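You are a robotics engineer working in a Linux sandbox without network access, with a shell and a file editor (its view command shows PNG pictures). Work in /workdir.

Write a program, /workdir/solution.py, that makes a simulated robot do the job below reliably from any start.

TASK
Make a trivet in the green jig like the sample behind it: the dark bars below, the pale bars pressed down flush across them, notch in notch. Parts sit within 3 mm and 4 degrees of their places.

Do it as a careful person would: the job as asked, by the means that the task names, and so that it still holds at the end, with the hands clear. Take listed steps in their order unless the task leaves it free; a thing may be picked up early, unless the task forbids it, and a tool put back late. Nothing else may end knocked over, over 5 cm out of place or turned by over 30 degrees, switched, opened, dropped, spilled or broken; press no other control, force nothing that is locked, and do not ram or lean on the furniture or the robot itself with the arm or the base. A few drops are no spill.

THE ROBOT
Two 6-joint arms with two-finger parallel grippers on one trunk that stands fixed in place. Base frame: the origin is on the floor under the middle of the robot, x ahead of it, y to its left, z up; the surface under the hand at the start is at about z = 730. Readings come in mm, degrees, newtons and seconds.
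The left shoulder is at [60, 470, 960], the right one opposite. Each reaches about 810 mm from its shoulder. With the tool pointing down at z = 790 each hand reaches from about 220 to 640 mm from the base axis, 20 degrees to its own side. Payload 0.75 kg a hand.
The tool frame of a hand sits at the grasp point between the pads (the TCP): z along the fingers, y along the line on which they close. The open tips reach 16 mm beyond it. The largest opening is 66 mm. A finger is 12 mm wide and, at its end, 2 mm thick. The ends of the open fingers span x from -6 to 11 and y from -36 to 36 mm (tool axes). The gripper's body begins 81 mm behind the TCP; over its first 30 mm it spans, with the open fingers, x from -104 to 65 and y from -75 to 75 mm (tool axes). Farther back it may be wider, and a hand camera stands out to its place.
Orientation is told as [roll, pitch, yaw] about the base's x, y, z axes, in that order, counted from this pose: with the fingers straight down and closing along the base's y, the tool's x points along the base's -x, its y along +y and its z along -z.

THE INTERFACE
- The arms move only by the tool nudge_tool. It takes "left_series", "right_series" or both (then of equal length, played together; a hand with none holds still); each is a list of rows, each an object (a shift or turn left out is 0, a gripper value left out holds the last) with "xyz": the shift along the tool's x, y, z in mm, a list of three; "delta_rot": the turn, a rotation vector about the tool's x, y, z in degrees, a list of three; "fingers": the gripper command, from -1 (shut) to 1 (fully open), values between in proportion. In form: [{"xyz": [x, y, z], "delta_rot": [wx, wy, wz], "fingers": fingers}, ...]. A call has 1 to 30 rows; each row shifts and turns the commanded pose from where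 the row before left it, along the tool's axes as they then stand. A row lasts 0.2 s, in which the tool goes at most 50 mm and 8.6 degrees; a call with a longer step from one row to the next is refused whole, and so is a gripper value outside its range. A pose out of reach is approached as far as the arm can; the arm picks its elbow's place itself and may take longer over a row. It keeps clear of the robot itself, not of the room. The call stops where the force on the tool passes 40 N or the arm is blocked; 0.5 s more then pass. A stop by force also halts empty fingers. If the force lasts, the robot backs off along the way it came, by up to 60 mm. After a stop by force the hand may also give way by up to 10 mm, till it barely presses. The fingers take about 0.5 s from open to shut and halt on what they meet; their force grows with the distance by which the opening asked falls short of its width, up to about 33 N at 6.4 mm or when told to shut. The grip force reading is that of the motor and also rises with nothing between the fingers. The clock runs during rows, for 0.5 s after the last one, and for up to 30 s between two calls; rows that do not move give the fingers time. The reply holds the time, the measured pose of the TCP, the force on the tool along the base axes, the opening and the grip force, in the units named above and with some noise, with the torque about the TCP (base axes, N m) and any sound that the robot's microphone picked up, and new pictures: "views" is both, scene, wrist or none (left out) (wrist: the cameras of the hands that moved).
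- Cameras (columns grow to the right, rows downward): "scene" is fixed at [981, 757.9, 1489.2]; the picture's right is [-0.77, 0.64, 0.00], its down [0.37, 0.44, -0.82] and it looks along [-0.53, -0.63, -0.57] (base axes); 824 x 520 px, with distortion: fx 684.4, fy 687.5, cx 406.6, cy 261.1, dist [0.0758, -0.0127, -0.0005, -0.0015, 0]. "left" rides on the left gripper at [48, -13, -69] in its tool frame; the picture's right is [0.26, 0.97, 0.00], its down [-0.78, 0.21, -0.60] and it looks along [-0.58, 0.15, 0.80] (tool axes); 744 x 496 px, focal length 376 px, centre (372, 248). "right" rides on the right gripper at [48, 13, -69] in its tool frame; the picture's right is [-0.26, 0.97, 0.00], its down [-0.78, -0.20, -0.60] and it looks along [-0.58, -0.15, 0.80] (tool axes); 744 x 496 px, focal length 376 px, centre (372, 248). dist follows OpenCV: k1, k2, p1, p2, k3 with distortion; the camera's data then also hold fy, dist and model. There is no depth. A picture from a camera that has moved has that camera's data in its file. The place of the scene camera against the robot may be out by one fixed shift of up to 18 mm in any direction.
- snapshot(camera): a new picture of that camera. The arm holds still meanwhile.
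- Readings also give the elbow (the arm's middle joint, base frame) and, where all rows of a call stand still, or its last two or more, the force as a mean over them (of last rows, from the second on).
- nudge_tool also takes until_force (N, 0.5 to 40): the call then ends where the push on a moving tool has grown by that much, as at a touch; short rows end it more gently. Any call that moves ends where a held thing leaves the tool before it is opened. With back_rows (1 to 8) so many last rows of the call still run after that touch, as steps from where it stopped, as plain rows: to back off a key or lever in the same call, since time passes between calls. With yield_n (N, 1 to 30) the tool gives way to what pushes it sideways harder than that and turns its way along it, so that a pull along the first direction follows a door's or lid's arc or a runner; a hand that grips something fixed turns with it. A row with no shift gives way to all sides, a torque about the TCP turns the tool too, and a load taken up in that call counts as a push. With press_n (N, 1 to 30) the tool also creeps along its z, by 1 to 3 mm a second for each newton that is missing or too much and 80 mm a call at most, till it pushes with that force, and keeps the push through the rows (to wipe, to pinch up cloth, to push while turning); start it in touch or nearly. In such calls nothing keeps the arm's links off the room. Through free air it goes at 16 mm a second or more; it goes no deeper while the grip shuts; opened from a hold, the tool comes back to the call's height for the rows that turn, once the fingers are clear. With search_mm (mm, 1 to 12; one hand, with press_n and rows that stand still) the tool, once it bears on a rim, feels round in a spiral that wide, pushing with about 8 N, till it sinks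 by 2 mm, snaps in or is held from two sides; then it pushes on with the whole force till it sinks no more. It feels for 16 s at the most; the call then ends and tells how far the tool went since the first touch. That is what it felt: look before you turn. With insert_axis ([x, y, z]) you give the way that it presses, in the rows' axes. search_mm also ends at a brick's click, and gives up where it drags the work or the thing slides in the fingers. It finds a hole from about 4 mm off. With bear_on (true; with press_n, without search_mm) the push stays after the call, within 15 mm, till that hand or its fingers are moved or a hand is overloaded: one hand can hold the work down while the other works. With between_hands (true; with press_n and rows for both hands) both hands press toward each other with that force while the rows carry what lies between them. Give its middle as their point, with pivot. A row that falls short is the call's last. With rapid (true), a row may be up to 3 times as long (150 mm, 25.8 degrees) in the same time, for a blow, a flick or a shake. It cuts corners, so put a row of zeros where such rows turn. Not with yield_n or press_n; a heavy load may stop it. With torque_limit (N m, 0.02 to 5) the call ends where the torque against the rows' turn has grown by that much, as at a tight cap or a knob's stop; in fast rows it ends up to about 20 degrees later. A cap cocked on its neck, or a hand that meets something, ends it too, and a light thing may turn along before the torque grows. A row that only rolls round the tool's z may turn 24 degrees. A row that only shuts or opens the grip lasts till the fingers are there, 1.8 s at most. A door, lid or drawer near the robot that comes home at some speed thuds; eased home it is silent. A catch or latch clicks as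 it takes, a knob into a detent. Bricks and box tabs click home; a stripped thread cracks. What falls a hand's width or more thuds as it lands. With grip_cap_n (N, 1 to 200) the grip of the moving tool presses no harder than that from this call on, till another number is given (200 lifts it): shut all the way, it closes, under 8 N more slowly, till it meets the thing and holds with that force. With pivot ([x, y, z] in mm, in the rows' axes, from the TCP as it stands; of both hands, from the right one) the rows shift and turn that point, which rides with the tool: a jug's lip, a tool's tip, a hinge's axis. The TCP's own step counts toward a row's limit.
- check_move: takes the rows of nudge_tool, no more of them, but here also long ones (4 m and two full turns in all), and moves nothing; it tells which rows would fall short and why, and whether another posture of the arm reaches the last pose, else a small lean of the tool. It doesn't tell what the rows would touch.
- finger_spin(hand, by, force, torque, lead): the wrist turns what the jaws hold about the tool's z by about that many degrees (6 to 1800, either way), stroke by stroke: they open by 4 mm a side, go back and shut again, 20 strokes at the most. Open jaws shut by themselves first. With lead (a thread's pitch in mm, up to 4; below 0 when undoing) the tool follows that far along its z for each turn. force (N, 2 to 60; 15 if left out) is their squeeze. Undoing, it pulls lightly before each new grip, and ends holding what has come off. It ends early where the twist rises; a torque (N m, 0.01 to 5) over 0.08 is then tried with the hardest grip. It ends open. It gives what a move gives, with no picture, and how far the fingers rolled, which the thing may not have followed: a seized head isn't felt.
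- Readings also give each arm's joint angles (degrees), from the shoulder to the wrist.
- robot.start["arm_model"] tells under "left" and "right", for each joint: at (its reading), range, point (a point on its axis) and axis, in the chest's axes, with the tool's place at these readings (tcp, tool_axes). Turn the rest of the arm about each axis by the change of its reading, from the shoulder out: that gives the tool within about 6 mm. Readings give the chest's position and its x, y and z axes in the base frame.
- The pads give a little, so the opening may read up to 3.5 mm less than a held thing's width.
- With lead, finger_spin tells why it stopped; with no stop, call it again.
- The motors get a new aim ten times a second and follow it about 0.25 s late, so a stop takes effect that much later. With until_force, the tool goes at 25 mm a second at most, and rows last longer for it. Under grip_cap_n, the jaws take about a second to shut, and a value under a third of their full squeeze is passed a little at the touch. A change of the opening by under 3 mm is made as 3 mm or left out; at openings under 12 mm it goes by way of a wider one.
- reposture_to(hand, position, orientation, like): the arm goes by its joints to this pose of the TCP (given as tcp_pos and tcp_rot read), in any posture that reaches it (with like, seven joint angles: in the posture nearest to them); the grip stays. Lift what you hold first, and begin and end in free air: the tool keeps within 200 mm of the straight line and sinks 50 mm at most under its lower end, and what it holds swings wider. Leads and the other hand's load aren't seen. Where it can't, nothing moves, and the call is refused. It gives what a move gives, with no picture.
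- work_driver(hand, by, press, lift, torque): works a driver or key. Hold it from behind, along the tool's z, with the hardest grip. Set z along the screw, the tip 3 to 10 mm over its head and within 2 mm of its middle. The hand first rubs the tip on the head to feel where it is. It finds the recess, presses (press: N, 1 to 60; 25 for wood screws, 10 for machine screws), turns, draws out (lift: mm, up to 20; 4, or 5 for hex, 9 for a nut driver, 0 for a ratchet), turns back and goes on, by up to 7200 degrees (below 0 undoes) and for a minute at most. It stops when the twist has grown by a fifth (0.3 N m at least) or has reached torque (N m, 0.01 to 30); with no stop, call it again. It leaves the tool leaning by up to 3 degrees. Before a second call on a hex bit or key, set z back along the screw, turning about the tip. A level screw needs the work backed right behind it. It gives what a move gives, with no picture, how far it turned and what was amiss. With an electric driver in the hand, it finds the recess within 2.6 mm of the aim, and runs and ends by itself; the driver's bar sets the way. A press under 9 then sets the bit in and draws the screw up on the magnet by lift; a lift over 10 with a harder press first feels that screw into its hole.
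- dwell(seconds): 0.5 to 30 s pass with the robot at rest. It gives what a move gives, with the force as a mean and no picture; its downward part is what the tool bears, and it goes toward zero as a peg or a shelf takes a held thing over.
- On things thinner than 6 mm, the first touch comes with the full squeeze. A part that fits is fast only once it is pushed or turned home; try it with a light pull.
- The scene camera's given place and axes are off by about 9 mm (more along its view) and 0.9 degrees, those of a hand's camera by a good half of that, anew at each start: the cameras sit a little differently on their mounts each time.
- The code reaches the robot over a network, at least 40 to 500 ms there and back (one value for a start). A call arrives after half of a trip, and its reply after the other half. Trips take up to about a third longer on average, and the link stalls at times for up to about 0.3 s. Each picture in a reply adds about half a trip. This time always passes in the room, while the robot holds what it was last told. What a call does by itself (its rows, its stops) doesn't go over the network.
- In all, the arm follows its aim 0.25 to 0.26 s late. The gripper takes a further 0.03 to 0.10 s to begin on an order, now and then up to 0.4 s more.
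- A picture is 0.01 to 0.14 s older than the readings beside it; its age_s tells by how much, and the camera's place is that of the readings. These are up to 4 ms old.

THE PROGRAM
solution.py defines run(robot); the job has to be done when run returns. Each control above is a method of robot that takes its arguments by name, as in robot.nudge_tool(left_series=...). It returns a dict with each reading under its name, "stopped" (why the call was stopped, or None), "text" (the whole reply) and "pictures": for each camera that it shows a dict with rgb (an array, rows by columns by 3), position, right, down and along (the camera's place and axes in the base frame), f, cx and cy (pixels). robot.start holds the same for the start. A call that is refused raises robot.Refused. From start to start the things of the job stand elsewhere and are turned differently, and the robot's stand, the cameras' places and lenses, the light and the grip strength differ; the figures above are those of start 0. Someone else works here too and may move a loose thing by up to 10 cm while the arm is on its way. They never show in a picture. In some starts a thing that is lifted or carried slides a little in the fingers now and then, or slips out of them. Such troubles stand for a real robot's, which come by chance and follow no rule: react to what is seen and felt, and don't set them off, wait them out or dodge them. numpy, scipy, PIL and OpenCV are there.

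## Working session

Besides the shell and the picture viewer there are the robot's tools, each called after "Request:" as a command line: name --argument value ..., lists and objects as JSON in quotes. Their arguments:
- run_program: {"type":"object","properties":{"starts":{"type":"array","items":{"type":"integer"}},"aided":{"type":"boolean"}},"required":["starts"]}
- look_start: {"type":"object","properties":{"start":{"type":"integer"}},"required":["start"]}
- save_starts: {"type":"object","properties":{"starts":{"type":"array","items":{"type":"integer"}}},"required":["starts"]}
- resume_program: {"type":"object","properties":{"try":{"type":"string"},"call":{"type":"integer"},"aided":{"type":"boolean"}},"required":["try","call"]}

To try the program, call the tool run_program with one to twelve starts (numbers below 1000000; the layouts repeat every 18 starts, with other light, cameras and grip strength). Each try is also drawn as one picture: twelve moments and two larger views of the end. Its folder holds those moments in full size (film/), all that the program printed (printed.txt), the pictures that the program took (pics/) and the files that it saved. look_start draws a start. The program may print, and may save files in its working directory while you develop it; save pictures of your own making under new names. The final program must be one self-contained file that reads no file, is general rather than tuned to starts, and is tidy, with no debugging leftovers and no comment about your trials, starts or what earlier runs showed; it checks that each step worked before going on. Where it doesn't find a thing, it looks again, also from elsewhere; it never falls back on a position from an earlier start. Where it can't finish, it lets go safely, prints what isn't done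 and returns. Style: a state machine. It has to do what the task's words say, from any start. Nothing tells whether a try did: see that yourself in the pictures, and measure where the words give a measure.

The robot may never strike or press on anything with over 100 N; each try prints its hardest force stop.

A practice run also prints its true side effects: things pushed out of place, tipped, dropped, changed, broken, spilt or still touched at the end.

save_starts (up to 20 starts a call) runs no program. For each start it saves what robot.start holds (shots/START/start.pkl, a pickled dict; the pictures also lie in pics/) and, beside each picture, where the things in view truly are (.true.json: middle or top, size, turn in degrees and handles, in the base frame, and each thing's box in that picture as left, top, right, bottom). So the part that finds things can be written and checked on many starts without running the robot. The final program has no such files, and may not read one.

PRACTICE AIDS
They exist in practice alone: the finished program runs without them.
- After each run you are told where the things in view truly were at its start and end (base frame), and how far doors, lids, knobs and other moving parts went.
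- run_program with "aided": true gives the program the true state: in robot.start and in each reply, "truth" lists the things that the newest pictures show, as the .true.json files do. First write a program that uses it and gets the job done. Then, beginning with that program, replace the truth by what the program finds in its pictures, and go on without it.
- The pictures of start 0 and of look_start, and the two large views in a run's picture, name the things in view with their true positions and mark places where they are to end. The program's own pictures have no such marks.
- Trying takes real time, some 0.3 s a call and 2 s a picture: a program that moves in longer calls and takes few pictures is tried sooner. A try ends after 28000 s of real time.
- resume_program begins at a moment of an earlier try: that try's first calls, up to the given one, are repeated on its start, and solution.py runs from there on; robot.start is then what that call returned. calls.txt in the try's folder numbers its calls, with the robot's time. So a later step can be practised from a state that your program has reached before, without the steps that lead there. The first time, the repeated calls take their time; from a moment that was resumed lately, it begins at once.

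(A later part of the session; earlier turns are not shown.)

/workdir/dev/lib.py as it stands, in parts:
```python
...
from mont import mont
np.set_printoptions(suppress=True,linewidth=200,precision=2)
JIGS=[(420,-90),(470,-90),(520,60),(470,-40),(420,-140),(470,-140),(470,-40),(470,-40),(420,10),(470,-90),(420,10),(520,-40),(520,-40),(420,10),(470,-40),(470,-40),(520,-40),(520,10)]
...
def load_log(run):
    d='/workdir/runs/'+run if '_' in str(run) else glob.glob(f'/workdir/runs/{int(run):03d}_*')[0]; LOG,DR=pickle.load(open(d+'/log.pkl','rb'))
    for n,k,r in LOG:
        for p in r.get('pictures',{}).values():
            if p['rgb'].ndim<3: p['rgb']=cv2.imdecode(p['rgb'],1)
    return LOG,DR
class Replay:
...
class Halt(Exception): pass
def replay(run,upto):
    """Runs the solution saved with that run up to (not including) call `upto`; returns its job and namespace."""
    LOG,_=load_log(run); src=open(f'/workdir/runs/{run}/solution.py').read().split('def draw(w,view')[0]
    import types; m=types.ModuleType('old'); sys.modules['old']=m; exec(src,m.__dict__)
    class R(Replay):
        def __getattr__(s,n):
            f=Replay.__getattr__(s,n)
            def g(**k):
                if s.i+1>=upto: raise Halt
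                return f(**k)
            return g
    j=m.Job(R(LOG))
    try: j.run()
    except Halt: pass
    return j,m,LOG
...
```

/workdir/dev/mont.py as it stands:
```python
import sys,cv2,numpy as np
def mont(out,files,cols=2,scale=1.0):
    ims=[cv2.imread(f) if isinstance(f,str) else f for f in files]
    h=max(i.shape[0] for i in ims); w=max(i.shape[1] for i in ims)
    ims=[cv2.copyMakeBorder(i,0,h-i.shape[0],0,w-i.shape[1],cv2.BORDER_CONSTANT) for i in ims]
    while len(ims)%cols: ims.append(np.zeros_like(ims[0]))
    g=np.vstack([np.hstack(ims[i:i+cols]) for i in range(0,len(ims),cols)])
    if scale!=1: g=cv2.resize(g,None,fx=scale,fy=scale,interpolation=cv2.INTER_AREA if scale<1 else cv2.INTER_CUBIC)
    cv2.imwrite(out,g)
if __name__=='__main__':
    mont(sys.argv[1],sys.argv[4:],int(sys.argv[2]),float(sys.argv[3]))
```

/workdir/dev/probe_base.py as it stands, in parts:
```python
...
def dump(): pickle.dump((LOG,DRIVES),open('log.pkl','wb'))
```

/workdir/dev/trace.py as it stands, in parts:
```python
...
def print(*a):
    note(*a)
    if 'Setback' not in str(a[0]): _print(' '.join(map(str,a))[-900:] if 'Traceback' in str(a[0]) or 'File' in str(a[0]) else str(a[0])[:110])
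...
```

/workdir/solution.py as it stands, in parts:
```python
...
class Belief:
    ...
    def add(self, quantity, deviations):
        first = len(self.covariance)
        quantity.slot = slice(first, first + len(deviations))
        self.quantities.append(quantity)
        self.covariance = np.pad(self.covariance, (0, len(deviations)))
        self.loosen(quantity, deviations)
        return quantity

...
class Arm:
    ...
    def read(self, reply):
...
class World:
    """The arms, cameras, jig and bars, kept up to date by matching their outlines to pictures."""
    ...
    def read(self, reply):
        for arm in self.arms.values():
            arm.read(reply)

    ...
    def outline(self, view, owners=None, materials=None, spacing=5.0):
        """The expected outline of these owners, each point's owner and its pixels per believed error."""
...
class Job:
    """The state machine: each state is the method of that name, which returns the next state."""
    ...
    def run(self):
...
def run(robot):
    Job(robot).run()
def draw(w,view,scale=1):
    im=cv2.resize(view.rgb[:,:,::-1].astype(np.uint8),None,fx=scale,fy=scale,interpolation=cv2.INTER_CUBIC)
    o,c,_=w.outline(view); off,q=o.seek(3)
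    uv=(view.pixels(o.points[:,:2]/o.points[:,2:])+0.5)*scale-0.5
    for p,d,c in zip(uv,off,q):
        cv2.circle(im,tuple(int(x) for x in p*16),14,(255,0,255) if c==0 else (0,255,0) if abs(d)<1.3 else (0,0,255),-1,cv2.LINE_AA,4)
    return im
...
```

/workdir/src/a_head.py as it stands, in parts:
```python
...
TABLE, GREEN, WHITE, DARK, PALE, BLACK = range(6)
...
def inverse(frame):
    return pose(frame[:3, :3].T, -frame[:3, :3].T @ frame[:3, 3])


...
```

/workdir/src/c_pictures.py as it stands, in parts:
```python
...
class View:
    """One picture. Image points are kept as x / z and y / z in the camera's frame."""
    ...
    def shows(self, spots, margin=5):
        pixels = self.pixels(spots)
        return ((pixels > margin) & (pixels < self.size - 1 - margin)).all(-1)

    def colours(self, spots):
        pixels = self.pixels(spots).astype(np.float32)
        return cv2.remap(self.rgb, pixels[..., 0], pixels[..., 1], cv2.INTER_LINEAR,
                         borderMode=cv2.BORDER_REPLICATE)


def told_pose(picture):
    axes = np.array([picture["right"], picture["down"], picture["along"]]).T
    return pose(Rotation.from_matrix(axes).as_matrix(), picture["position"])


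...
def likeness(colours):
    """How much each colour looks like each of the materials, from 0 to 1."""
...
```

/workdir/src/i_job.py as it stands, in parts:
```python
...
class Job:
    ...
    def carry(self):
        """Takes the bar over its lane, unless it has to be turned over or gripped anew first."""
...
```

View /workdir/pics/m.png

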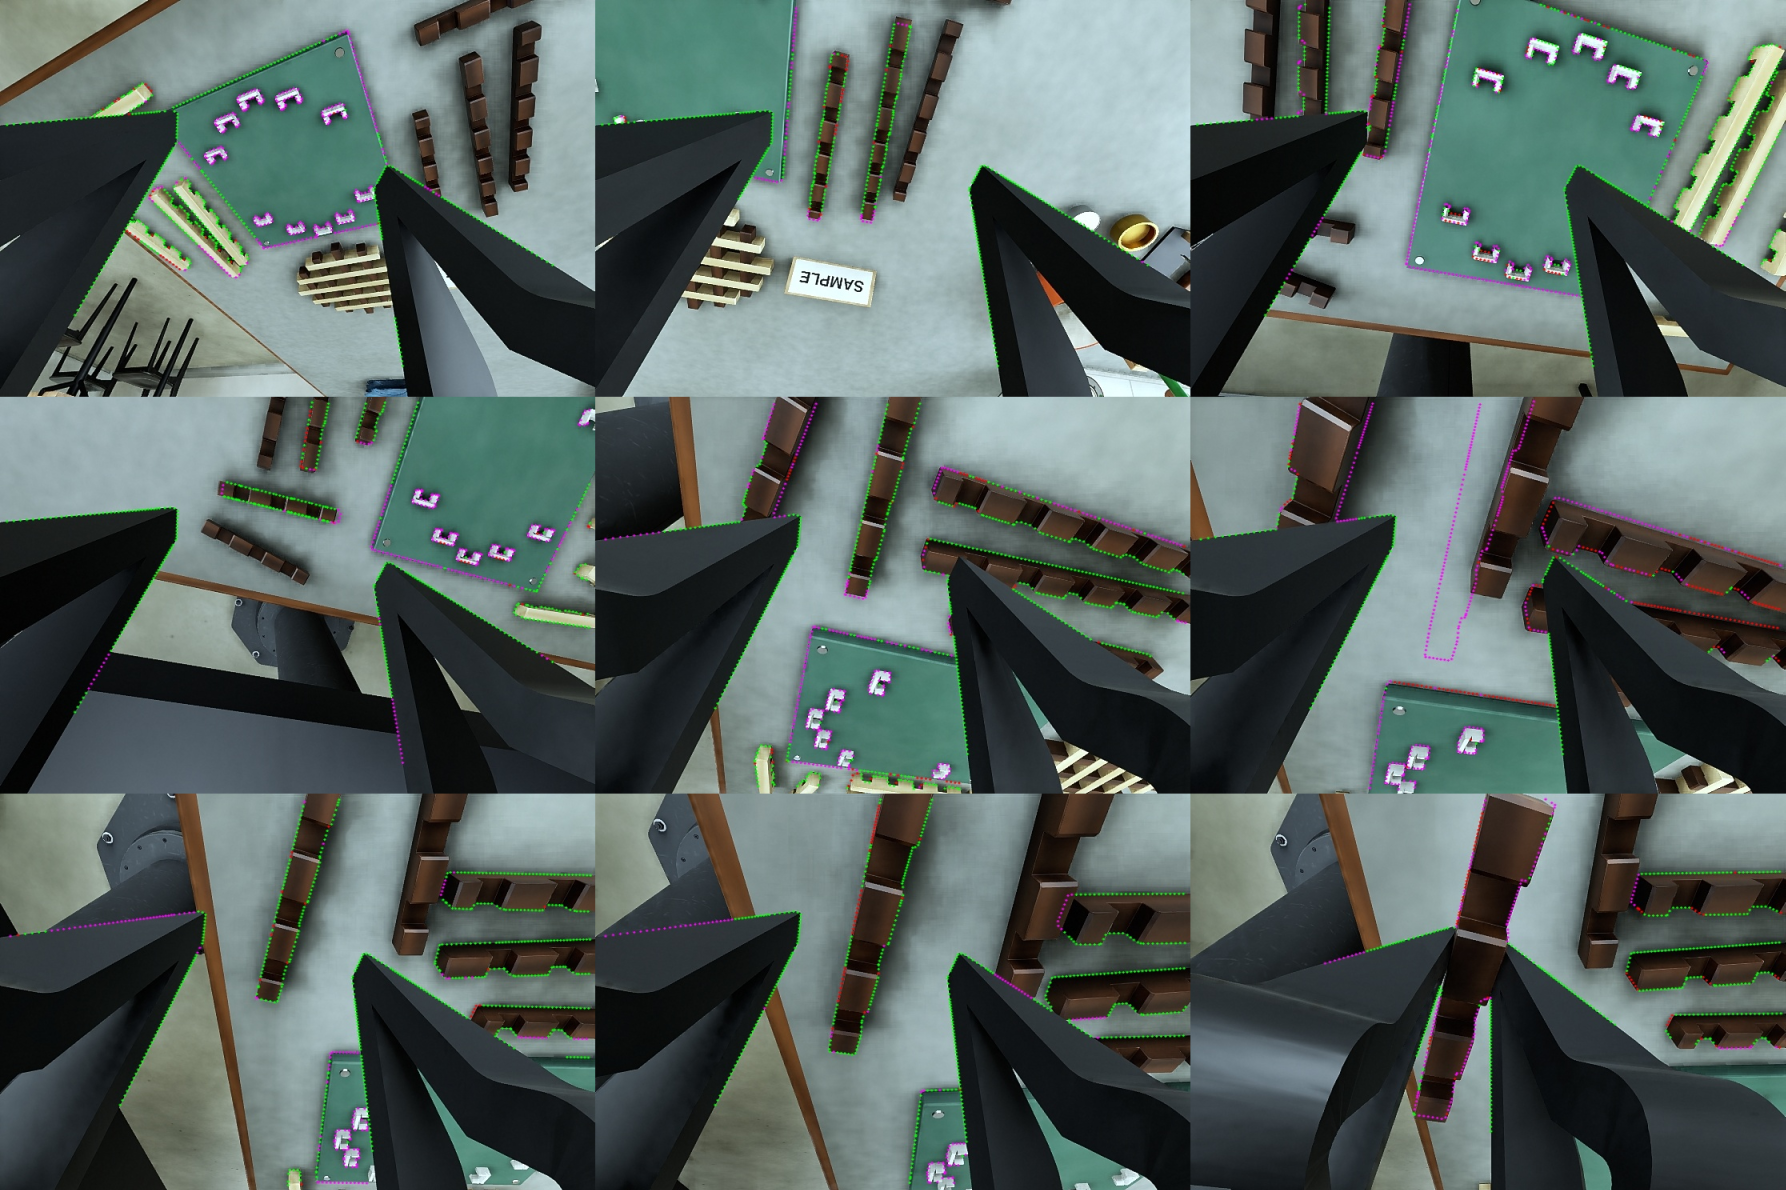

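```bash
cd /workdir; cat dev/dbg.py dev/trace.py; cat > dev/c2.py <<'E'
from lib import *
LOG,_=load_log('010_start50')
ims=[]
for i,(n,k,r) in enumerate(LOG[:90]):
    for c,p in r.get('pictures',{}).items():
        if i in (14,24,25,77,82,83,19,20,21):
            rgb=p['rgb'].astype(np.float32); L=likeness(rgb)
            print(i,c,np.median(rgb.reshape(-1,3),0))
            a=np.hstack([p['rgb'][...,::-1],(np.stack([L[...,TABLE],L[...,BLACK],L[...,DARK]],-1)*255).astype(np.uint8)])
            cv2.imwrite(f'/tmp/c{i}.png',a); ims.append(f'/tmp/c{i}.png')
print(ims)
E
dev/py dev/c2.py
```

```text
def draw(w,view,scale=1):
    im=cv2.resize(view.rgb[:,:,::-1].astype(np.uint8),None,fx=scale,fy=scale,interpolation=cv2.INTER_CUBIC)
    o,c,_=w.outline(view); off,q=o.seek(3)
    uv=(view.pixels(o.points[:,:2]/o.points[:,2:])+0.5)*scale-0.5
    for p,d,c in zip(uv,off,q):
        cv2.circle(im,tuple(int(x) for x in p*16),14,(255,0,255) if c==0 else (0,255,0) if abs(d)<1.3 else (0,0,255),-1,cv2.LINE_AA,4)
    return im
def nm(o): return getattr(o,'name',None) and o.name[0]+o.name[5:8] or getattr(o,'side','jig')
def sup(w,view): return ' '.join(f'{nm(o)}:{a}/{b}' for o,(a,b) in sorted(support(w,view).items(),key=lambda t:nm(t[0])))
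TRACE=[]
def colstats(w,v):
    things,own=w.things(v.camera)
    g=np.stack(np.meshgrid(np.arange(-1,1,2/v.focal),np.arange(-.66,.66,2/v.focal)),-1)
    m,d,i=cast_rays(g.reshape(-1,2),things); m=m.reshape(g.shape[:2]); col=v.colours(g); sh=v.shows(g)
    near=cv2.dilate(np.isin(m,(DARK,PALE)).astype(np.uint8),np.ones((9,9)))>0
    line=''
    for k,n in ((TABLE,'T'),(PALE,'P'),(DARK,'D'),(GREEN,'G'),(WHITE,'W'),(BLACK,'B')):
        mk=(cv2.erode((m==k).astype(np.uint8),np.ones((3,3)))>0)&sh
        if k==TABLE: mk&=near
        c=col[mk]; o=np.argsort(c[:,1]); c=c[o]
        if len(c)>30: line+=' '+n+'|'.join(','.join(map(str,np.median(c[int(len(c)*a):int(len(c)*b)],0).astype(int))) for a,b in ((0,.15),(.4,.6),(.85,1)))+' %.2f'%likeness(c)[:,k].mean()
    return line

def support(w, view, owners=None):
    outline, carriers, _ = w.outline(view, owners)
    offset, quality = outline.seek(3)
    met = (quality > 0) & (np.abs(offset) < 1.3)
    return {owner: (int(met[carriers == owner].sum()), int((carriers == owner).sum())) for owner in set(carriers)}

# ---- dev tracing
import pickle,time,traceback
np.set_printoptions(suppress=True,linewidth=200,precision=1)
LOG=[]; DRIVES=[]; NP=[0]; KEEP=[True]; J=[None]; LINES=[]
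_print=print
def note(*a): LINES.append(' '.join(str(x) for x in a))
class Rec:
    def __init__(s,r): s.r=r; s.start=r.start; s.Refused=r.Refused; LOG.append(('start',{},r.start))
    def __getattr__(s,n):
        def f(**k):
            rep=getattr(s.r,n)(**k); LOG.append((n,k,rep))
            if rep.get('stopped') or 'sound' in rep.get('text','') or 'heard' in rep.get('text',''): note('   !call',len(LOG)-1,rep.get('stopped'),[l for l in rep['text'].split('\n') if 'sound' in l or 'heard' in l])
            return rep
        return f
def _wrap(cls,name,after):
    f=getattr(cls,name)
    def g(self,*a,**k):
        pre=after(self,None,a,k,True)
        try: r=f(self,*a,**k)
        except Stopped as e:
            note('   stopped in',name,e); raise
        after(self,(pre,r),a,k,False); return r
    setattr(cls,name,g)
def _drive(self,r,a,k,pre):
    if pre: return self.joints
    DRIVES.append((self.side,r[0],a[0],a[1] if len(a)>1 else False,self.aim,self.joints,self.droop.copy(),k.get('learn',True)))
_wrap(Arm,'drive',_drive)
def _force(arm): return np.array([r for _,_,r in LOG if arm.side+'_contact_force' in r][-1][arm.side+'_contact_force'])
ST=[None]
def _fine(tag):
    def f(self,r,a,k,pre):
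        j=J[0]
        if pre or j.plan is None or j.bar is None: return
        if j.bar.arm is self and j.plan.lane is not None:
            g=j.place_goal(); e=carry(self.tool,carry(j.bar.value,j.bar.ends))-carry(g,carry(j.bar.value,j.bar.ends)); e=e@seat(j.world,j.bar.material,j.plan.lane)[:3,:3]
            note('    ',tag,'#%d'%(len(LOG)-1),'along %.1f across %.1f/%.1f h %.1f/%.1f'%(e[:,0].mean(),e[0,1],e[1,1],e[0,2],e[1,2]),*(['F',_force(self),a[2]] if tag=='push' else []))
        elif j.bar.arm is self: note('    ',tag,'#%d'%(len(LOG)-1),'z ends',carry(j.bar.pose,j.bar.ends)[:,2],_force(self))
        elif ST[0] in('approach','grasp'): note('    ',tag,'#%d'%(len(LOG)-1),j.miss(j.pick_goal(),FINGERTIP)@face_frame(j.bar.pose)[:3,:3])
        elif ST[0]=='hand_over': note('    ',tag,'#%d'%(len(LOG)-1),'tip on bar',carry(inverse(j.bar.pose)@self.tool,FINGERTIP),_force(self))
        else: note('    ',tag,'#%d'%(len(LOG)-1),carry(self.tool,FINGERTIP),_force(self))
    return f
for _n in ('hover','creep','push'): _wrap(Arm,_n,_fine(_n))
def shot(w,v,tag):
    NP[0]+=1; cv2.imwrite(f'v{NP[0]:03d}_{tag}.jpg',draw(w,v)); return NP[0]
def _refit(self,r,a,k,pre):
    v,b=a[0][-1],a[1]
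    if pre: return b.value.copy(),self.arms[v.camera].tool if v.camera in self.arms else None
    d=twist_between(r[0][0],b.value)
    note('   fit v%d'%shot(self,v,ST[0]),ST[0],'n=%d'%len(a[2]),'%.2f'%r[1],'' if r[1] else '(%.2f)'%self.agreement(a[0],b),'bar',d[:3],d[3:]/DEG,*(['tool',twist_between(r[0][1],self.arms[v.camera].tool)[:3],'op',self.arms[v.camera].opening] if r[0][1] is not None else []))
_wrap(World,'refit',_refit)
def _press_on(self,r,a,k,pre):
    if not pre: note('   press_on',a[0].side,'lean %.0f'%np.degrees(np.arccos(-a[1][2,2])),'force',a[3],'h %.1f'%r[1])
_wrap(Job,'press_on',_press_on)
def _rpy(T): return Rotation.from_matrix(T[:3,:3]).as_euler('xyz',degrees=True).round()
def _examine(self,r,a,k,pre):
    if pre: note('   examine',nm(a[0]),'at',a[1][:3,3],_rpy(a[1]))
    else: note('   examined',r[1],a[0].pose[:3,3],_rpy(a[0].pose))
_wrap(Job,'examine',_examine)
_fb=find_bars
def find_bars(w,v):
    k=[b for b in w.bars if not b.known]; _fb(w,v)
    note('   find v%d'%shot(w,v,'find'),v.camera,[(nm(b),b.pose[:3,3].round().tolist()) for b in k if b.known])
_ef=ends_fit
def ends_fit(w,v,b):
    r=_ef(w,v,b)
    if not r: note('   ends do not fit',(wood_at_ends(w,v,b).ravel()*100).round())
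    return r
_mt=meeting
def meeting(w,b,f,t):
    r=_mt(w,b,f,t)
    if r: note('   meeting cost %.1f'%r.cost,'giver',r.tool[:3,3],'taker tip',carry(r.face@r.grip,FINGERTIP),'giver tip',carry(inverse(b.value),FINGERTIP))
    return r
def _state(name):
    def f(self,r,a,k,pre):
        if pre: ST[0]=name; return
        w=self.world; T=self.plan
        if name=='survey': note('jig',w.jig.pose[:3,3],'t',LOG[-1][2].get('clock'))
        if name=='choose' and T and r[1] is State.APPROACH:
            tilt=np.degrees(np.arctan2(-T.grip[0,2],-T.grip[2,2])); off=carry(T.grip,FINGERTIP)[0]; ro=lambda X: None if X is None else round(np.degrees(np.arcsin(X[2,1])))
            note('#%d t=%.0f'%(len(LOG)-1,LOG[-1][2].get('clock',0)),T.arm.side,T.bar.name,T.bar.pose[:3,3],'->',T.lane if T.spot is None else T.spot[:2,3],f'cost {T.cost:.1f} tilt {tilt:.0f} off {off:.0f} roll {ro(T.pick)} lean {ro(T.place)}')
        elif name=='inspect':
            b=self.bar; note('   inspect',np.round(misfit(w,b,b.lane),1) if b.lane is not None else ('table',b.known),'->',r[1].name)
        elif name=='verify':
            note('   verify v%d'%shot(w,self.arm.view,'verify'),[(nm(b),np.round(misfit(w,b,b.lane),1).tolist()) for b in w.bars],[nm(b) for b in self.faults],'->',r[1].name)
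            for a_ in w.arms.values(): note('   calib',a_.offsets.value/DEG,a_.sag.value/DEG,a_.droop/DEG,w.stand.value)
        elif name in ('recover','search','press','finish','hand_over','lay_down'): note('  ',name,'#%d'%(len(LOG)-1),'->',r[1].name)
    return f
for _s in State:
    if hasattr(Job,_s.name.lower()): _wrap(Job,_s.name.lower(),_state(_s.name.lower()))
def print(*a):
    note(*a)
    if 'Setback' not in str(a[0]): _print(' '.join(map(str,a))[-900:] if 'Traceback' in str(a[0]) or 'File' in str(a[0]) else str(a[0])[:110])
def run(robot):
    t=time.time()
    try:
        J[0]=Job(Rec(robot)); J[0].run()
    except Exception: print(traceback.format_exc()[-900:])
    finally:
        _print('setbacks',sum('Setback' in l for l in LINES),'calls',len(LOG),'clock',[r.get('clock') for _,_,r in LOG if 'clock' in r][-1],'real %.0f'%(time.time()-t),'cpu %.0f'%time.process_time())
        open('trace.txt','w').write('\n'.join(LINES)+'\n')
        for n,k,r in LOG:
            for p in r.get('pictures',{}).values(): p['rgb']=cv2.imencode('.png',p['rgb'])[1]
        pickle.dump((LOG,DRIVES),open('log.pkl','wb'))
14 scene [135. 136. 125.]
19 left [129. 140. 132.]
20 left [111. 137. 132.]
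24 left [71. 77. 72.]
77 left [71. 68. 66.]
82 left [54. 57. 59.]
83 left [49. 51. 53.]
['/tmp/c14.png', '/tmp/c19.png', '/tmp/c20.png', '/tmp/c24.png', '/tmp/c77.png', '/tmp/c82.png', '/tmp/c83.png']
```

```bash
cd /workdir; dev/py dev/mont.py pics/m.png 1 1 /tmp/c20.png /tmp/c24.png /tmp/c82.png
```

```text
(no output)
```

View /workdir/pics/m.png

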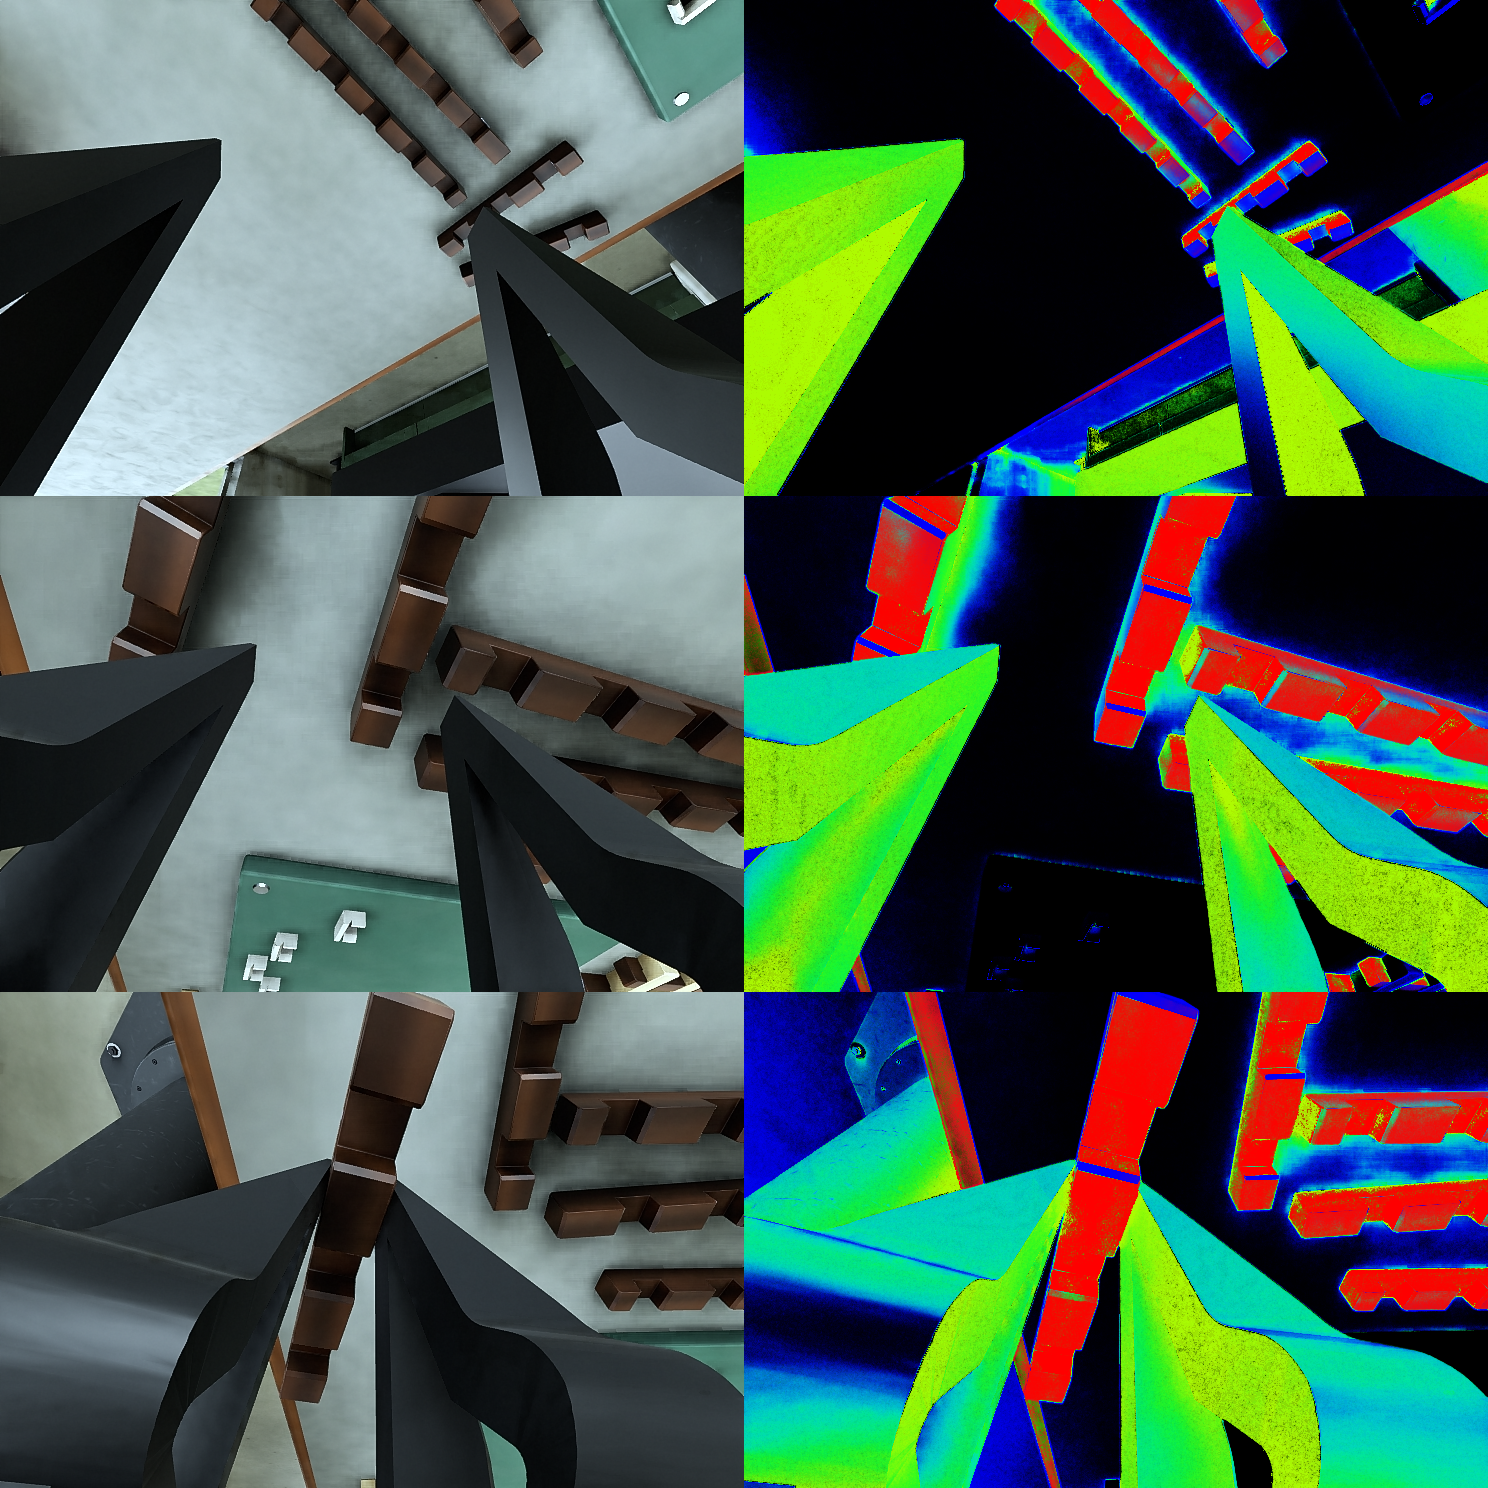

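```bash
cd /workdir; ls shots | tr '\n' ' '; cat > dev/c3.py <<'E'
from lib import *
def cast(p):
    v=View('x',p); T=told_pose(p)
    g=np.stack(np.meshgrid(np.arange(280,860,6.),np.arange(-560,560,6.),[730.]),-1).reshape(-1,3)
    P=carry(inverse(T),g); P=P[P[:,2]>10]; s=P[:,:2]/P[:,2:]; s=s[v.shows(s)]
    if len(s)<200: return None
    c=v.colours(s[None])[0]; c=c[(c[:,1]>95)&(c.max(1)<245)]
    if len(c)<200: return None
    l=np.log(c[:,[0,2]]/c[:,1:2]); m=np.zeros(2)
    for r in (.2,.1,.06,.04):
        k=np.linalg.norm(l-m,axis=1)<r
        if k.sum()<30: return None
        m=np.median(l[k],0)
    return np.r_[m,np.median(c[k,1]),k.mean()]
for d in sorted(glob.glob('runs/010_*')):
    LOG,_=load_log(d[5:]); S={}
    for n,k,r in LOG[:300]:
        for c,p in r.get('pictures',{}).items():
            x=cast(p)
            if x is not None: S.setdefault(c,[]).append(x)
    print(d[9:],*[f'{c[0]} first {np.array(v)[0,:3].round(3)} med {np.median(v,0)[:3].round(3)} sd {np.std(v,0)[:2].round(3)}' for c,v in sorted(S.items()) if c!='scene'],'s',S['scene'][0][:3].round(3))
E
sed -i 's/^np.set_printoptions(suppress=True,linewidth=200,precision=2)/np.set_printoptions(suppress=True,linewidth=200,precision=2)/' dev/lib.py; dev/py dev/c3.py
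```

```text
0 1 10 11 12 13 14 15 16 17 2 3 4 5 6 7 8 9 start38 l first [ -0.06  -0.01 160.54] med [ -0.06  -0.01 167.47] sd [0.01 0.03] r first [ -0.04  -0.05 154.62] med [ -0.04  -0.04 162.85] sd [0.01 0.03] s [ -0.    -0.03 158.16]
start39 l first [ -0.03  -0.04 204.42] med [ -0.03  -0.05 176.77] sd [0.   0.01] r first [ -0.03  -0.05 155.79] med [ -0.03  -0.04 172.86] sd [0.01 0.03] s [ -0.    -0.09 177.17]
start40 l first [ -0.02  -0.07 157.82] med [ -0.02  -0.07 159.35] sd [0.   0.01] r first [ -0.02  -0.06 164.  ] med [ -0.02  -0.05 169.95] sd [0.   0.02] s [ -0.04  -0.03 186.47]
start42 l first [ -0.04   0.01 180.9 ] med [ -0.04   0.01 172.39] sd [0.   0.01] r first [ -0.02  -0.05 194.  ] med [ -0.02  -0.04 197.01] sd [0.   0.01] s [ -0.05   0.   174.  ]
start43 l first [ -0.04  -0.04 169.81] med [ -0.04  -0.04 164.44] sd [0.01 0.02] r first [ -0.04  -0.03 167.62] med [ -0.04  -0.01 180.3 ] sd [0.01 0.03] s [ -0.03  -0.04 198.4 ]
start46 l first [ -0.04  -0.03 170.34] med [ -0.04  -0.03 169.96] sd [0.   0.01] r first [ -0.05  -0.04 164.39] med [ -0.04  -0.04 181.85] sd [0.01 0.04] s [ -0.05  -0.03 180.  ]
start47 l first [  0.02  -0.06 199.6 ] med [  0.02  -0.06 179.78] sd [0.   0.01] r first [ -0.02  -0.05 176.01] med [ -0.02  -0.04 175.32] sd [0.01 0.03] s [  0.01  -0.05 206.47]
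start48 l first [ -0.01  -0.06 175.2 ] med [ -0.01  -0.07 188.44] sd [0.01 0.01] r first [  0.02  -0.08 170.29] med [  0.02  -0.07 178.09] sd [0.01 0.03] s [ -0.02  -0.06 179.91]
start49 l first [ -0.06  -0.02 211.33] med [ -0.06  -0.02 198.55] sd [0.   0.01] r first [ -0.05  -0.03 189.25] med [ -0.04  -0.02 192.98] sd [0.01 0.03] s [ -0.03  -0.03 173.19]
start50 l first [ -0.12   0.01 189.  ] med [ -0.12  -0.   168.79] sd [0.   0.01] r first [  0.04  -0.1  172.57] med [  0.04  -0.1  175.01] sd [0.01 0.02] s [ -0.01  -0.04 193.02]
start51 l first [ -0.01  -0.02 179.97] med [ -0.01  -0.02 175.22] sd [0.   0.01] r first [ -0.01  -0.06 184.68] med [ -0.    -0.03 204.4 ] sd [0.01 0.02] s [ -0.01  -0.04 185.03]
start52 l first [  0.02  -0.07 190.78] med [  0.02  -0.07 184.34] sd [0.   0.01] r first [ -0.01  -0.05 176.  ] med [ -0.01  -0.04 194.78] sd [0.01 0.03] s [ -0.01  -0.03 203.69]
```

```bash
cd /workdir; nproc; cat > dev/c4.py <<'E'
from lib import *
import types, multiprocessing as mp
def work(run):
    LOG,_=load_log(run); src=open(f'/workdir/runs/{run}/solution.py').read().split('def draw(w,view')[0]
    m=types.ModuleType('old'); sys.modules['old']=m; exec(src,m.__dict__); m.print=lambda *a:None
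    out=[]; R=Replay(LOG); seen=set()
    f=m.World.follow
    def g(self,view,bar,widths):
        r=f(self,view,bar,widths)
        if R.i not in seen:
            seen.add(R.i); o,own,_=self.outline(view,spacing=2.5)
            out.append(dict(i=R.i,cam=view.camera,r=r,held=bar.arm is not None,mine=own==bar,points=o.points,normals=o.normals,inner=o.inner,outer=o.outer,tol=o.tolerance,name=bar.name))
        if run.endswith('50') and R.i>85: raise Halt
        return r
    m.World.follow=g
    try: m.Job(R).run()
    except Halt: pass
    except Exception as e: print(run,'diverged at',R.i,repr(e)[:80])
    pickle.dump(out,open(f'/tmp/ol_{run}.pkl','wb')); return run,len(out),R.i,len(LOG)
runs=[d[5:] for d in sorted(glob.glob('runs/'+sys.argv[1]+'_*'))]
with mp.Pool(4) as p:
    for r in p.imap_unordered(work,runs): print(r,flush=True)
E
time dev/py dev/c4.py 010
```

```text
2
('010_start39', 80, 313, 314)
Still running in the background as job /tmp/bash_jobs.1000/ac32076ae7e1 (pid 4141).
```

Request:
save_starts --starts '[1001,1002,1003,1004,1005,1006,1007,1008,1009,1010,1011,1012,1013,1014,1015,1016,1017,1018,1019,1020]'

```text
shots/1001: start.pkl, pics/000_scene.true.json, pics/000_right.true.json, pics/000_left.true.json
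shots/1002: start.pkl, pics/000_scene.true.json, pics/000_right.true.json, pics/000_left.true.json
shots/1003: start.pkl, pics/000_scene.true.json, pics/000_right.true.json, pics/000_left.true.json
shots/1004: start.pkl, pics/000_scene.true.json, pics/000_right.true.json, pics/000_left.true.json
shots/1005: start.pkl, pics/000_scene.true.json, pics/000_right.true.json, pics/000_left.true.json
shots/1006: start.pkl, pics/000_scene.true.json, pics/000_right.true.json, pics/000_left.true.json
shots/1007: start.pkl, pics/000_scene.true.json, pics/000_right.true.json, pics/000_left.true.json
shots/1008: start.pkl, pics/000_scene.true.json, pics/000_right.true.json, pics/000_left.true.json
shots/1009: start.pkl, pics/000_scene.true.json, pics/000_right.true.json, pics/000_left.true.json
shots/1010: start.pkl, pics/000_scene.true.json, pics/000_right.true.json, pics/000_left.true.json
shots/1011: start.pkl, pics/000_scene.true.json, pics/000_right.true.json, pics/000_left.true.json
shots/1012: start.pkl, pics/000_scene.true.json, pics/000_right.true.json, pics/000_left.true.json
shots/1013: start.pkl, pics/000_scene.true.json, pics/000_right.true.json, pics/000_left.true.json
shots/1014: start.pkl, pics/000_scene.true.json, pics/000_right.true.json, pics/000_left.true.json
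shots/1015: start.pkl, pics/000_scene.true.json, pics/000_right.true.json, pics/000_left.true.json
shots/1016: start.pkl, pics/000_scene.true.json, pics/000_right.true.json, pics/000_left.true.json
shots/1017: start.pkl, pics/000_scene.true.json, pics/000_right.true.json, pics/000_left.true.json
shots/1018: start.pkl, pics/000_scene.true.json, pics/000_right.true.json, pics/000_left.true.json
shots/1019: start.pkl, pics/000_scene.true.json, pics/000_right.true.json, pics/000_left.true.json
shots/1020: start.pkl, pics/000_scene.true.json, pics/000_right.true.json, pics/000_left.true.json
```

```bash
cd /workdir; awk '/^#186 /,/^#2[4-9][0-9] /' runs/010_start48/trace.txt | cut -c1-170 | head -90
```

```text
#186 t=392 right pale 190 mm bar [ 600.3 -327.2  739. ] -> 1 cost 0.4 tilt -0 off 18 roll 0 lean 0
   fit v62 approach n=2 0.98  bar [-0.2 -0.   0. ] [-0. -0.  0.] tool [-0.1 -2.  -2.3] op 49.6
     hover #188 [ 0.3 -0.3 33.4]
   fit v63 approach n=2 0.94  bar [-0.1 -0.1  0. ] [-0. -0. -0.] tool [ 0.3  0.4 -1.9] op 49.6
     creep #189 [ 0.4 -0.5 17. ]
     creep #190 [ 0.2 -0.7  5.3]
     creep #191 [ 0.4 -0.2  0.6]
   fit v64 carry n=3 0.76  bar [-0.   0.3 -0.4] [-0.7 -0.3  0.6] tool [-0.1 -1.3 -0.1] op 12.7
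   fit v65 insert n=3 0.88  bar [ 0.  -0.  -0.2] [-0.  -0.1  0. ] tool [-0.3 -0.5 -0.7] op 12.7
     hover #195 along -1.4 across -1.9/-0.6 h 42.0/44.1
   fit v66 insert n=3 0.87  bar [ 0.  -0.  -0.1] [-0.   0.1 -0. ] tool [-0.1  0.2 -0.1] op 12.7
     hover #196 along 0.4 across -3.7/-3.0 h 37.0/40.1
   fit v67 insert n=3 0.88  bar [ 0.  -0.  -0.1] [-0.   0.1 -0. ] tool [-0.2 -0.2  0. ] op 12.7
     creep #197 along 0.3 across -0.9/-1.0 h 25.9/27.2
     creep #198 along 0.3 across -0.1/0.5 h 22.3/23.2
     creep #199 along -0.9 across 0.5/0.0 h 11.8/10.9
     creep #200 along 0.3 across -0.6/-0.7 h 9.4/8.8
     push #201 along 0.0 across -0.8/-0.9 h 9.3/8.5 F [ 0.7  3.  15.7] 5
     push #202 along -0.2 across -1.1/-0.8 h 9.7/7.7 F [-10.   -7.8  17.7] 10
   stopped in insert the bar did not go down
Setback in INSERT: the bar did not go down
   recover #203 -> CARRY
   fit v68 carry n=3 0.88  bar [-0.  -0.  -0.1] [ 0.   0.1 -0. ] tool [-0.6 -0.2 -0.3] op 12.7
   fit v69 insert n=3 0.89  bar [-0.  -0.  -0.1] [ 0.   0.1 -0. ] tool [-0.  -0.1 -0.3] op 12.7
     hover #205 along -0.4 across 0.6/-0.0 h 43.0/45.7
   fit v70 insert n=3 0.88  bar [-0.  -0.  -0.1] [ 0.   0.1 -0. ] tool [-0.  -0.1 -0.2] op 12.7
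     hover #206 along 1.4 across -0.5/-0.5 h 36.3/40.6
   fit v71 insert n=3 0.89  bar [-0.  -0.  -0.1] [-0.   0.1 -0. ] tool [-0.3  0.2 -0.2] op 12.7
     creep #207 along 1.7 across -1.4/-1.5 h 24.5/28.9
     creep #208 along -1.0 across 0.9/0.7 h 20.7/23.5
     creep #209 along 0.4 across -0.9/-0.9 h 19.9/22.9
     creep #210 along 1.0 across 0.4/0.7 h 12.9/15.4
     creep #211 along -4.5 across 0.8/-0.1 h 9.4/9.9
     creep #212 along 0.1 across 0.6/0.6 h 11.6/13.6
     creep #213 along 0.6 across -0.2/-0.3 h 9.1/11.3
     push #214 along 1.5 across -1.4/-1.3 h 8.4/9.2 F [-6.7 -5.9 11.9] 5
     push #215 along 1.4 across -1.5/-1.4 h 8.7/8.4 F [ 4.1  4.3 19.2] 10
   stopped in insert the bar did not go down
Setback in INSERT: the bar did not go down
   recover #216 -> CARRY
   fit v72 carry n=3 0.88  bar [-0.  -0.  -0.1] [-0.   0.1 -0. ] tool [-0.3 -0.5 -0.4] op 12.7
   fit v73 insert n=3 0.87  bar [-0.  -0.  -0.1] [ 0.   0.1 -0. ] tool [-0.1 -0.   0. ] op 12.7
     hover #218 along -0.2 across 1.1/1.0 h 44.8/48.5
   fit v74 insert n=3 0.86  bar [-0.  -0.  -0.1] [-0.   0.1 -0. ] tool [-0.2 -0.  -0.1] op 12.7
     hover #219 along 1.8 across -0.8/-0.9 h 35.0/39.3
   fit v75 insert n=3 0.88  bar [-0.  -0.  -0.1] [-0.   0.1 -0. ] tool [-0.3  0.1 -0.2] op 12.7
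     creep #220 along -0.1 across -0.9/-1.0 h 25.6/29.3
     creep #221 along 1.0 across 0.4/0.7 h 20.4/23.7
     creep #222 along -1.7 across 0.7/0.9 h 16.0/17.5
     creep #223 along 0.6 across -0.8/-0.3 h 14.9/16.6
     creep #224 along 1.0 across -0.6/-0.3 h 12.8/14.6
     creep #225 along -1.2 across 0.5/0.5 h 9.9/10.3
     creep #226 along -0.9 across 0.2/0.2 h 9.0/9.2
     creep #227 along 0.9 across -0.4/-0.1 h 8.9/9.7
     push #228 along 1.2 across -0.5/0.1 h 8.5/8.9 F [11.8 13.5 12.6] 5
     push #229 along 1.0 across -0.6/0.6 h 8.9/8.1 F [ 9.8 12.7 18.1] 10
   stopped in insert the bar did not go down
Setback in INSERT: the bar did not go down
   recover #230 -> CARRY
   fit v76 carry n=3 0.88  bar [-0.   0.  -0.1] [-0.  -0.1  0. ] tool [-0.4 -0.5 -0.1] op 12.7
   fit v77 insert n=3 0.89  bar [ 0.   0.  -0.1] [-0.  -0.1  0. ] tool [ 0.  -0.  -0.4] op 12.7
     hover #232 along -0.1 across 2.2/2.1 h 40.9/44.2
   fit v78 insert n=3 0.88  bar [-0.  0. -0.] [ 0. -0.  0.] tool [-0.2 -0.1 -0.2] op 12.7
     hover #233 along 1.8 across -0.4/-0.2 h 34.0/37.5
   fit v79 insert n=3 0.89  bar [ 0.  0. -0.] [ 0. -0.  0.] tool [-0.3 -0.1 -0.1] op 12.7
     creep #234 along 0.1 across -0.4/-1.1 h 27.1/30.0
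     creep #235 along -0.7 across 1.7/0.7 h 20.8/22.0
     creep #236 along -1.0 across 1.7/0.9 h 19.1/20.0
     creep #237 along -0.2 across 0.6/-0.2 h 17.0/18.2
     creep #238 along -0.6 across 0.4/-0.2 h 12.8/13.1
     creep #239 along 0.8 across -0.6/-1.0 h 9.0/9.5
     push #240 along 1.0 across -0.7/-1.1 h 8.8/9.0 F [-3.  -2.6 11.6] 5
     push #241 along 1.4 across -1.2/-0.8 h 8.5/8.2 F [-0.1  2.9 19.7] 10
   stopped in insert the bar did not go down
Setback in INSERT: the bar did not go down
   recover #242 -> CARRY
   fit v80 carry n=3 0.88  bar [ 0.  -0.1 -1.9] [-0.1  6.6 -0.4] tool [-0.6 -0.5 -0.4] op 13.0
   fit v81 lay_down n=3 0.88  bar [-0.  -0.   0.2] [ 0.1  0.1 -0. ] tool [-0.2  1.1  0.2] op 12.7
     hover #244 z ends [757.5 754.1] [1.8 1.4 3.8]
     creep #245 z ends [743.8 742.1] [-3.5 -5.6  1.8]
     creep #246 z ends [740.3 739.2] [-5.7 -6.   4.2]
     push #247 z ends [739.6 739.7] [-3.5 -5.   1.2]
   lay_down #247 -> RELEASE
     push #248 z ends [739.6 739.9] [-0.5 -0.3 -1. ]
   inspect ('table', False) -> CHOOSE
   find v82 right []
   find v83 right []
   find v84 right []
   examine p190 at [344. -52. 739.] [ 0.  0. 90.]
   fit v85 search n=18 0.93  bar [ 3.1 -2.6 -0.5] [ 0.1 -0.6  0.2] tool [0. 0. 0.] op 65.7
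```

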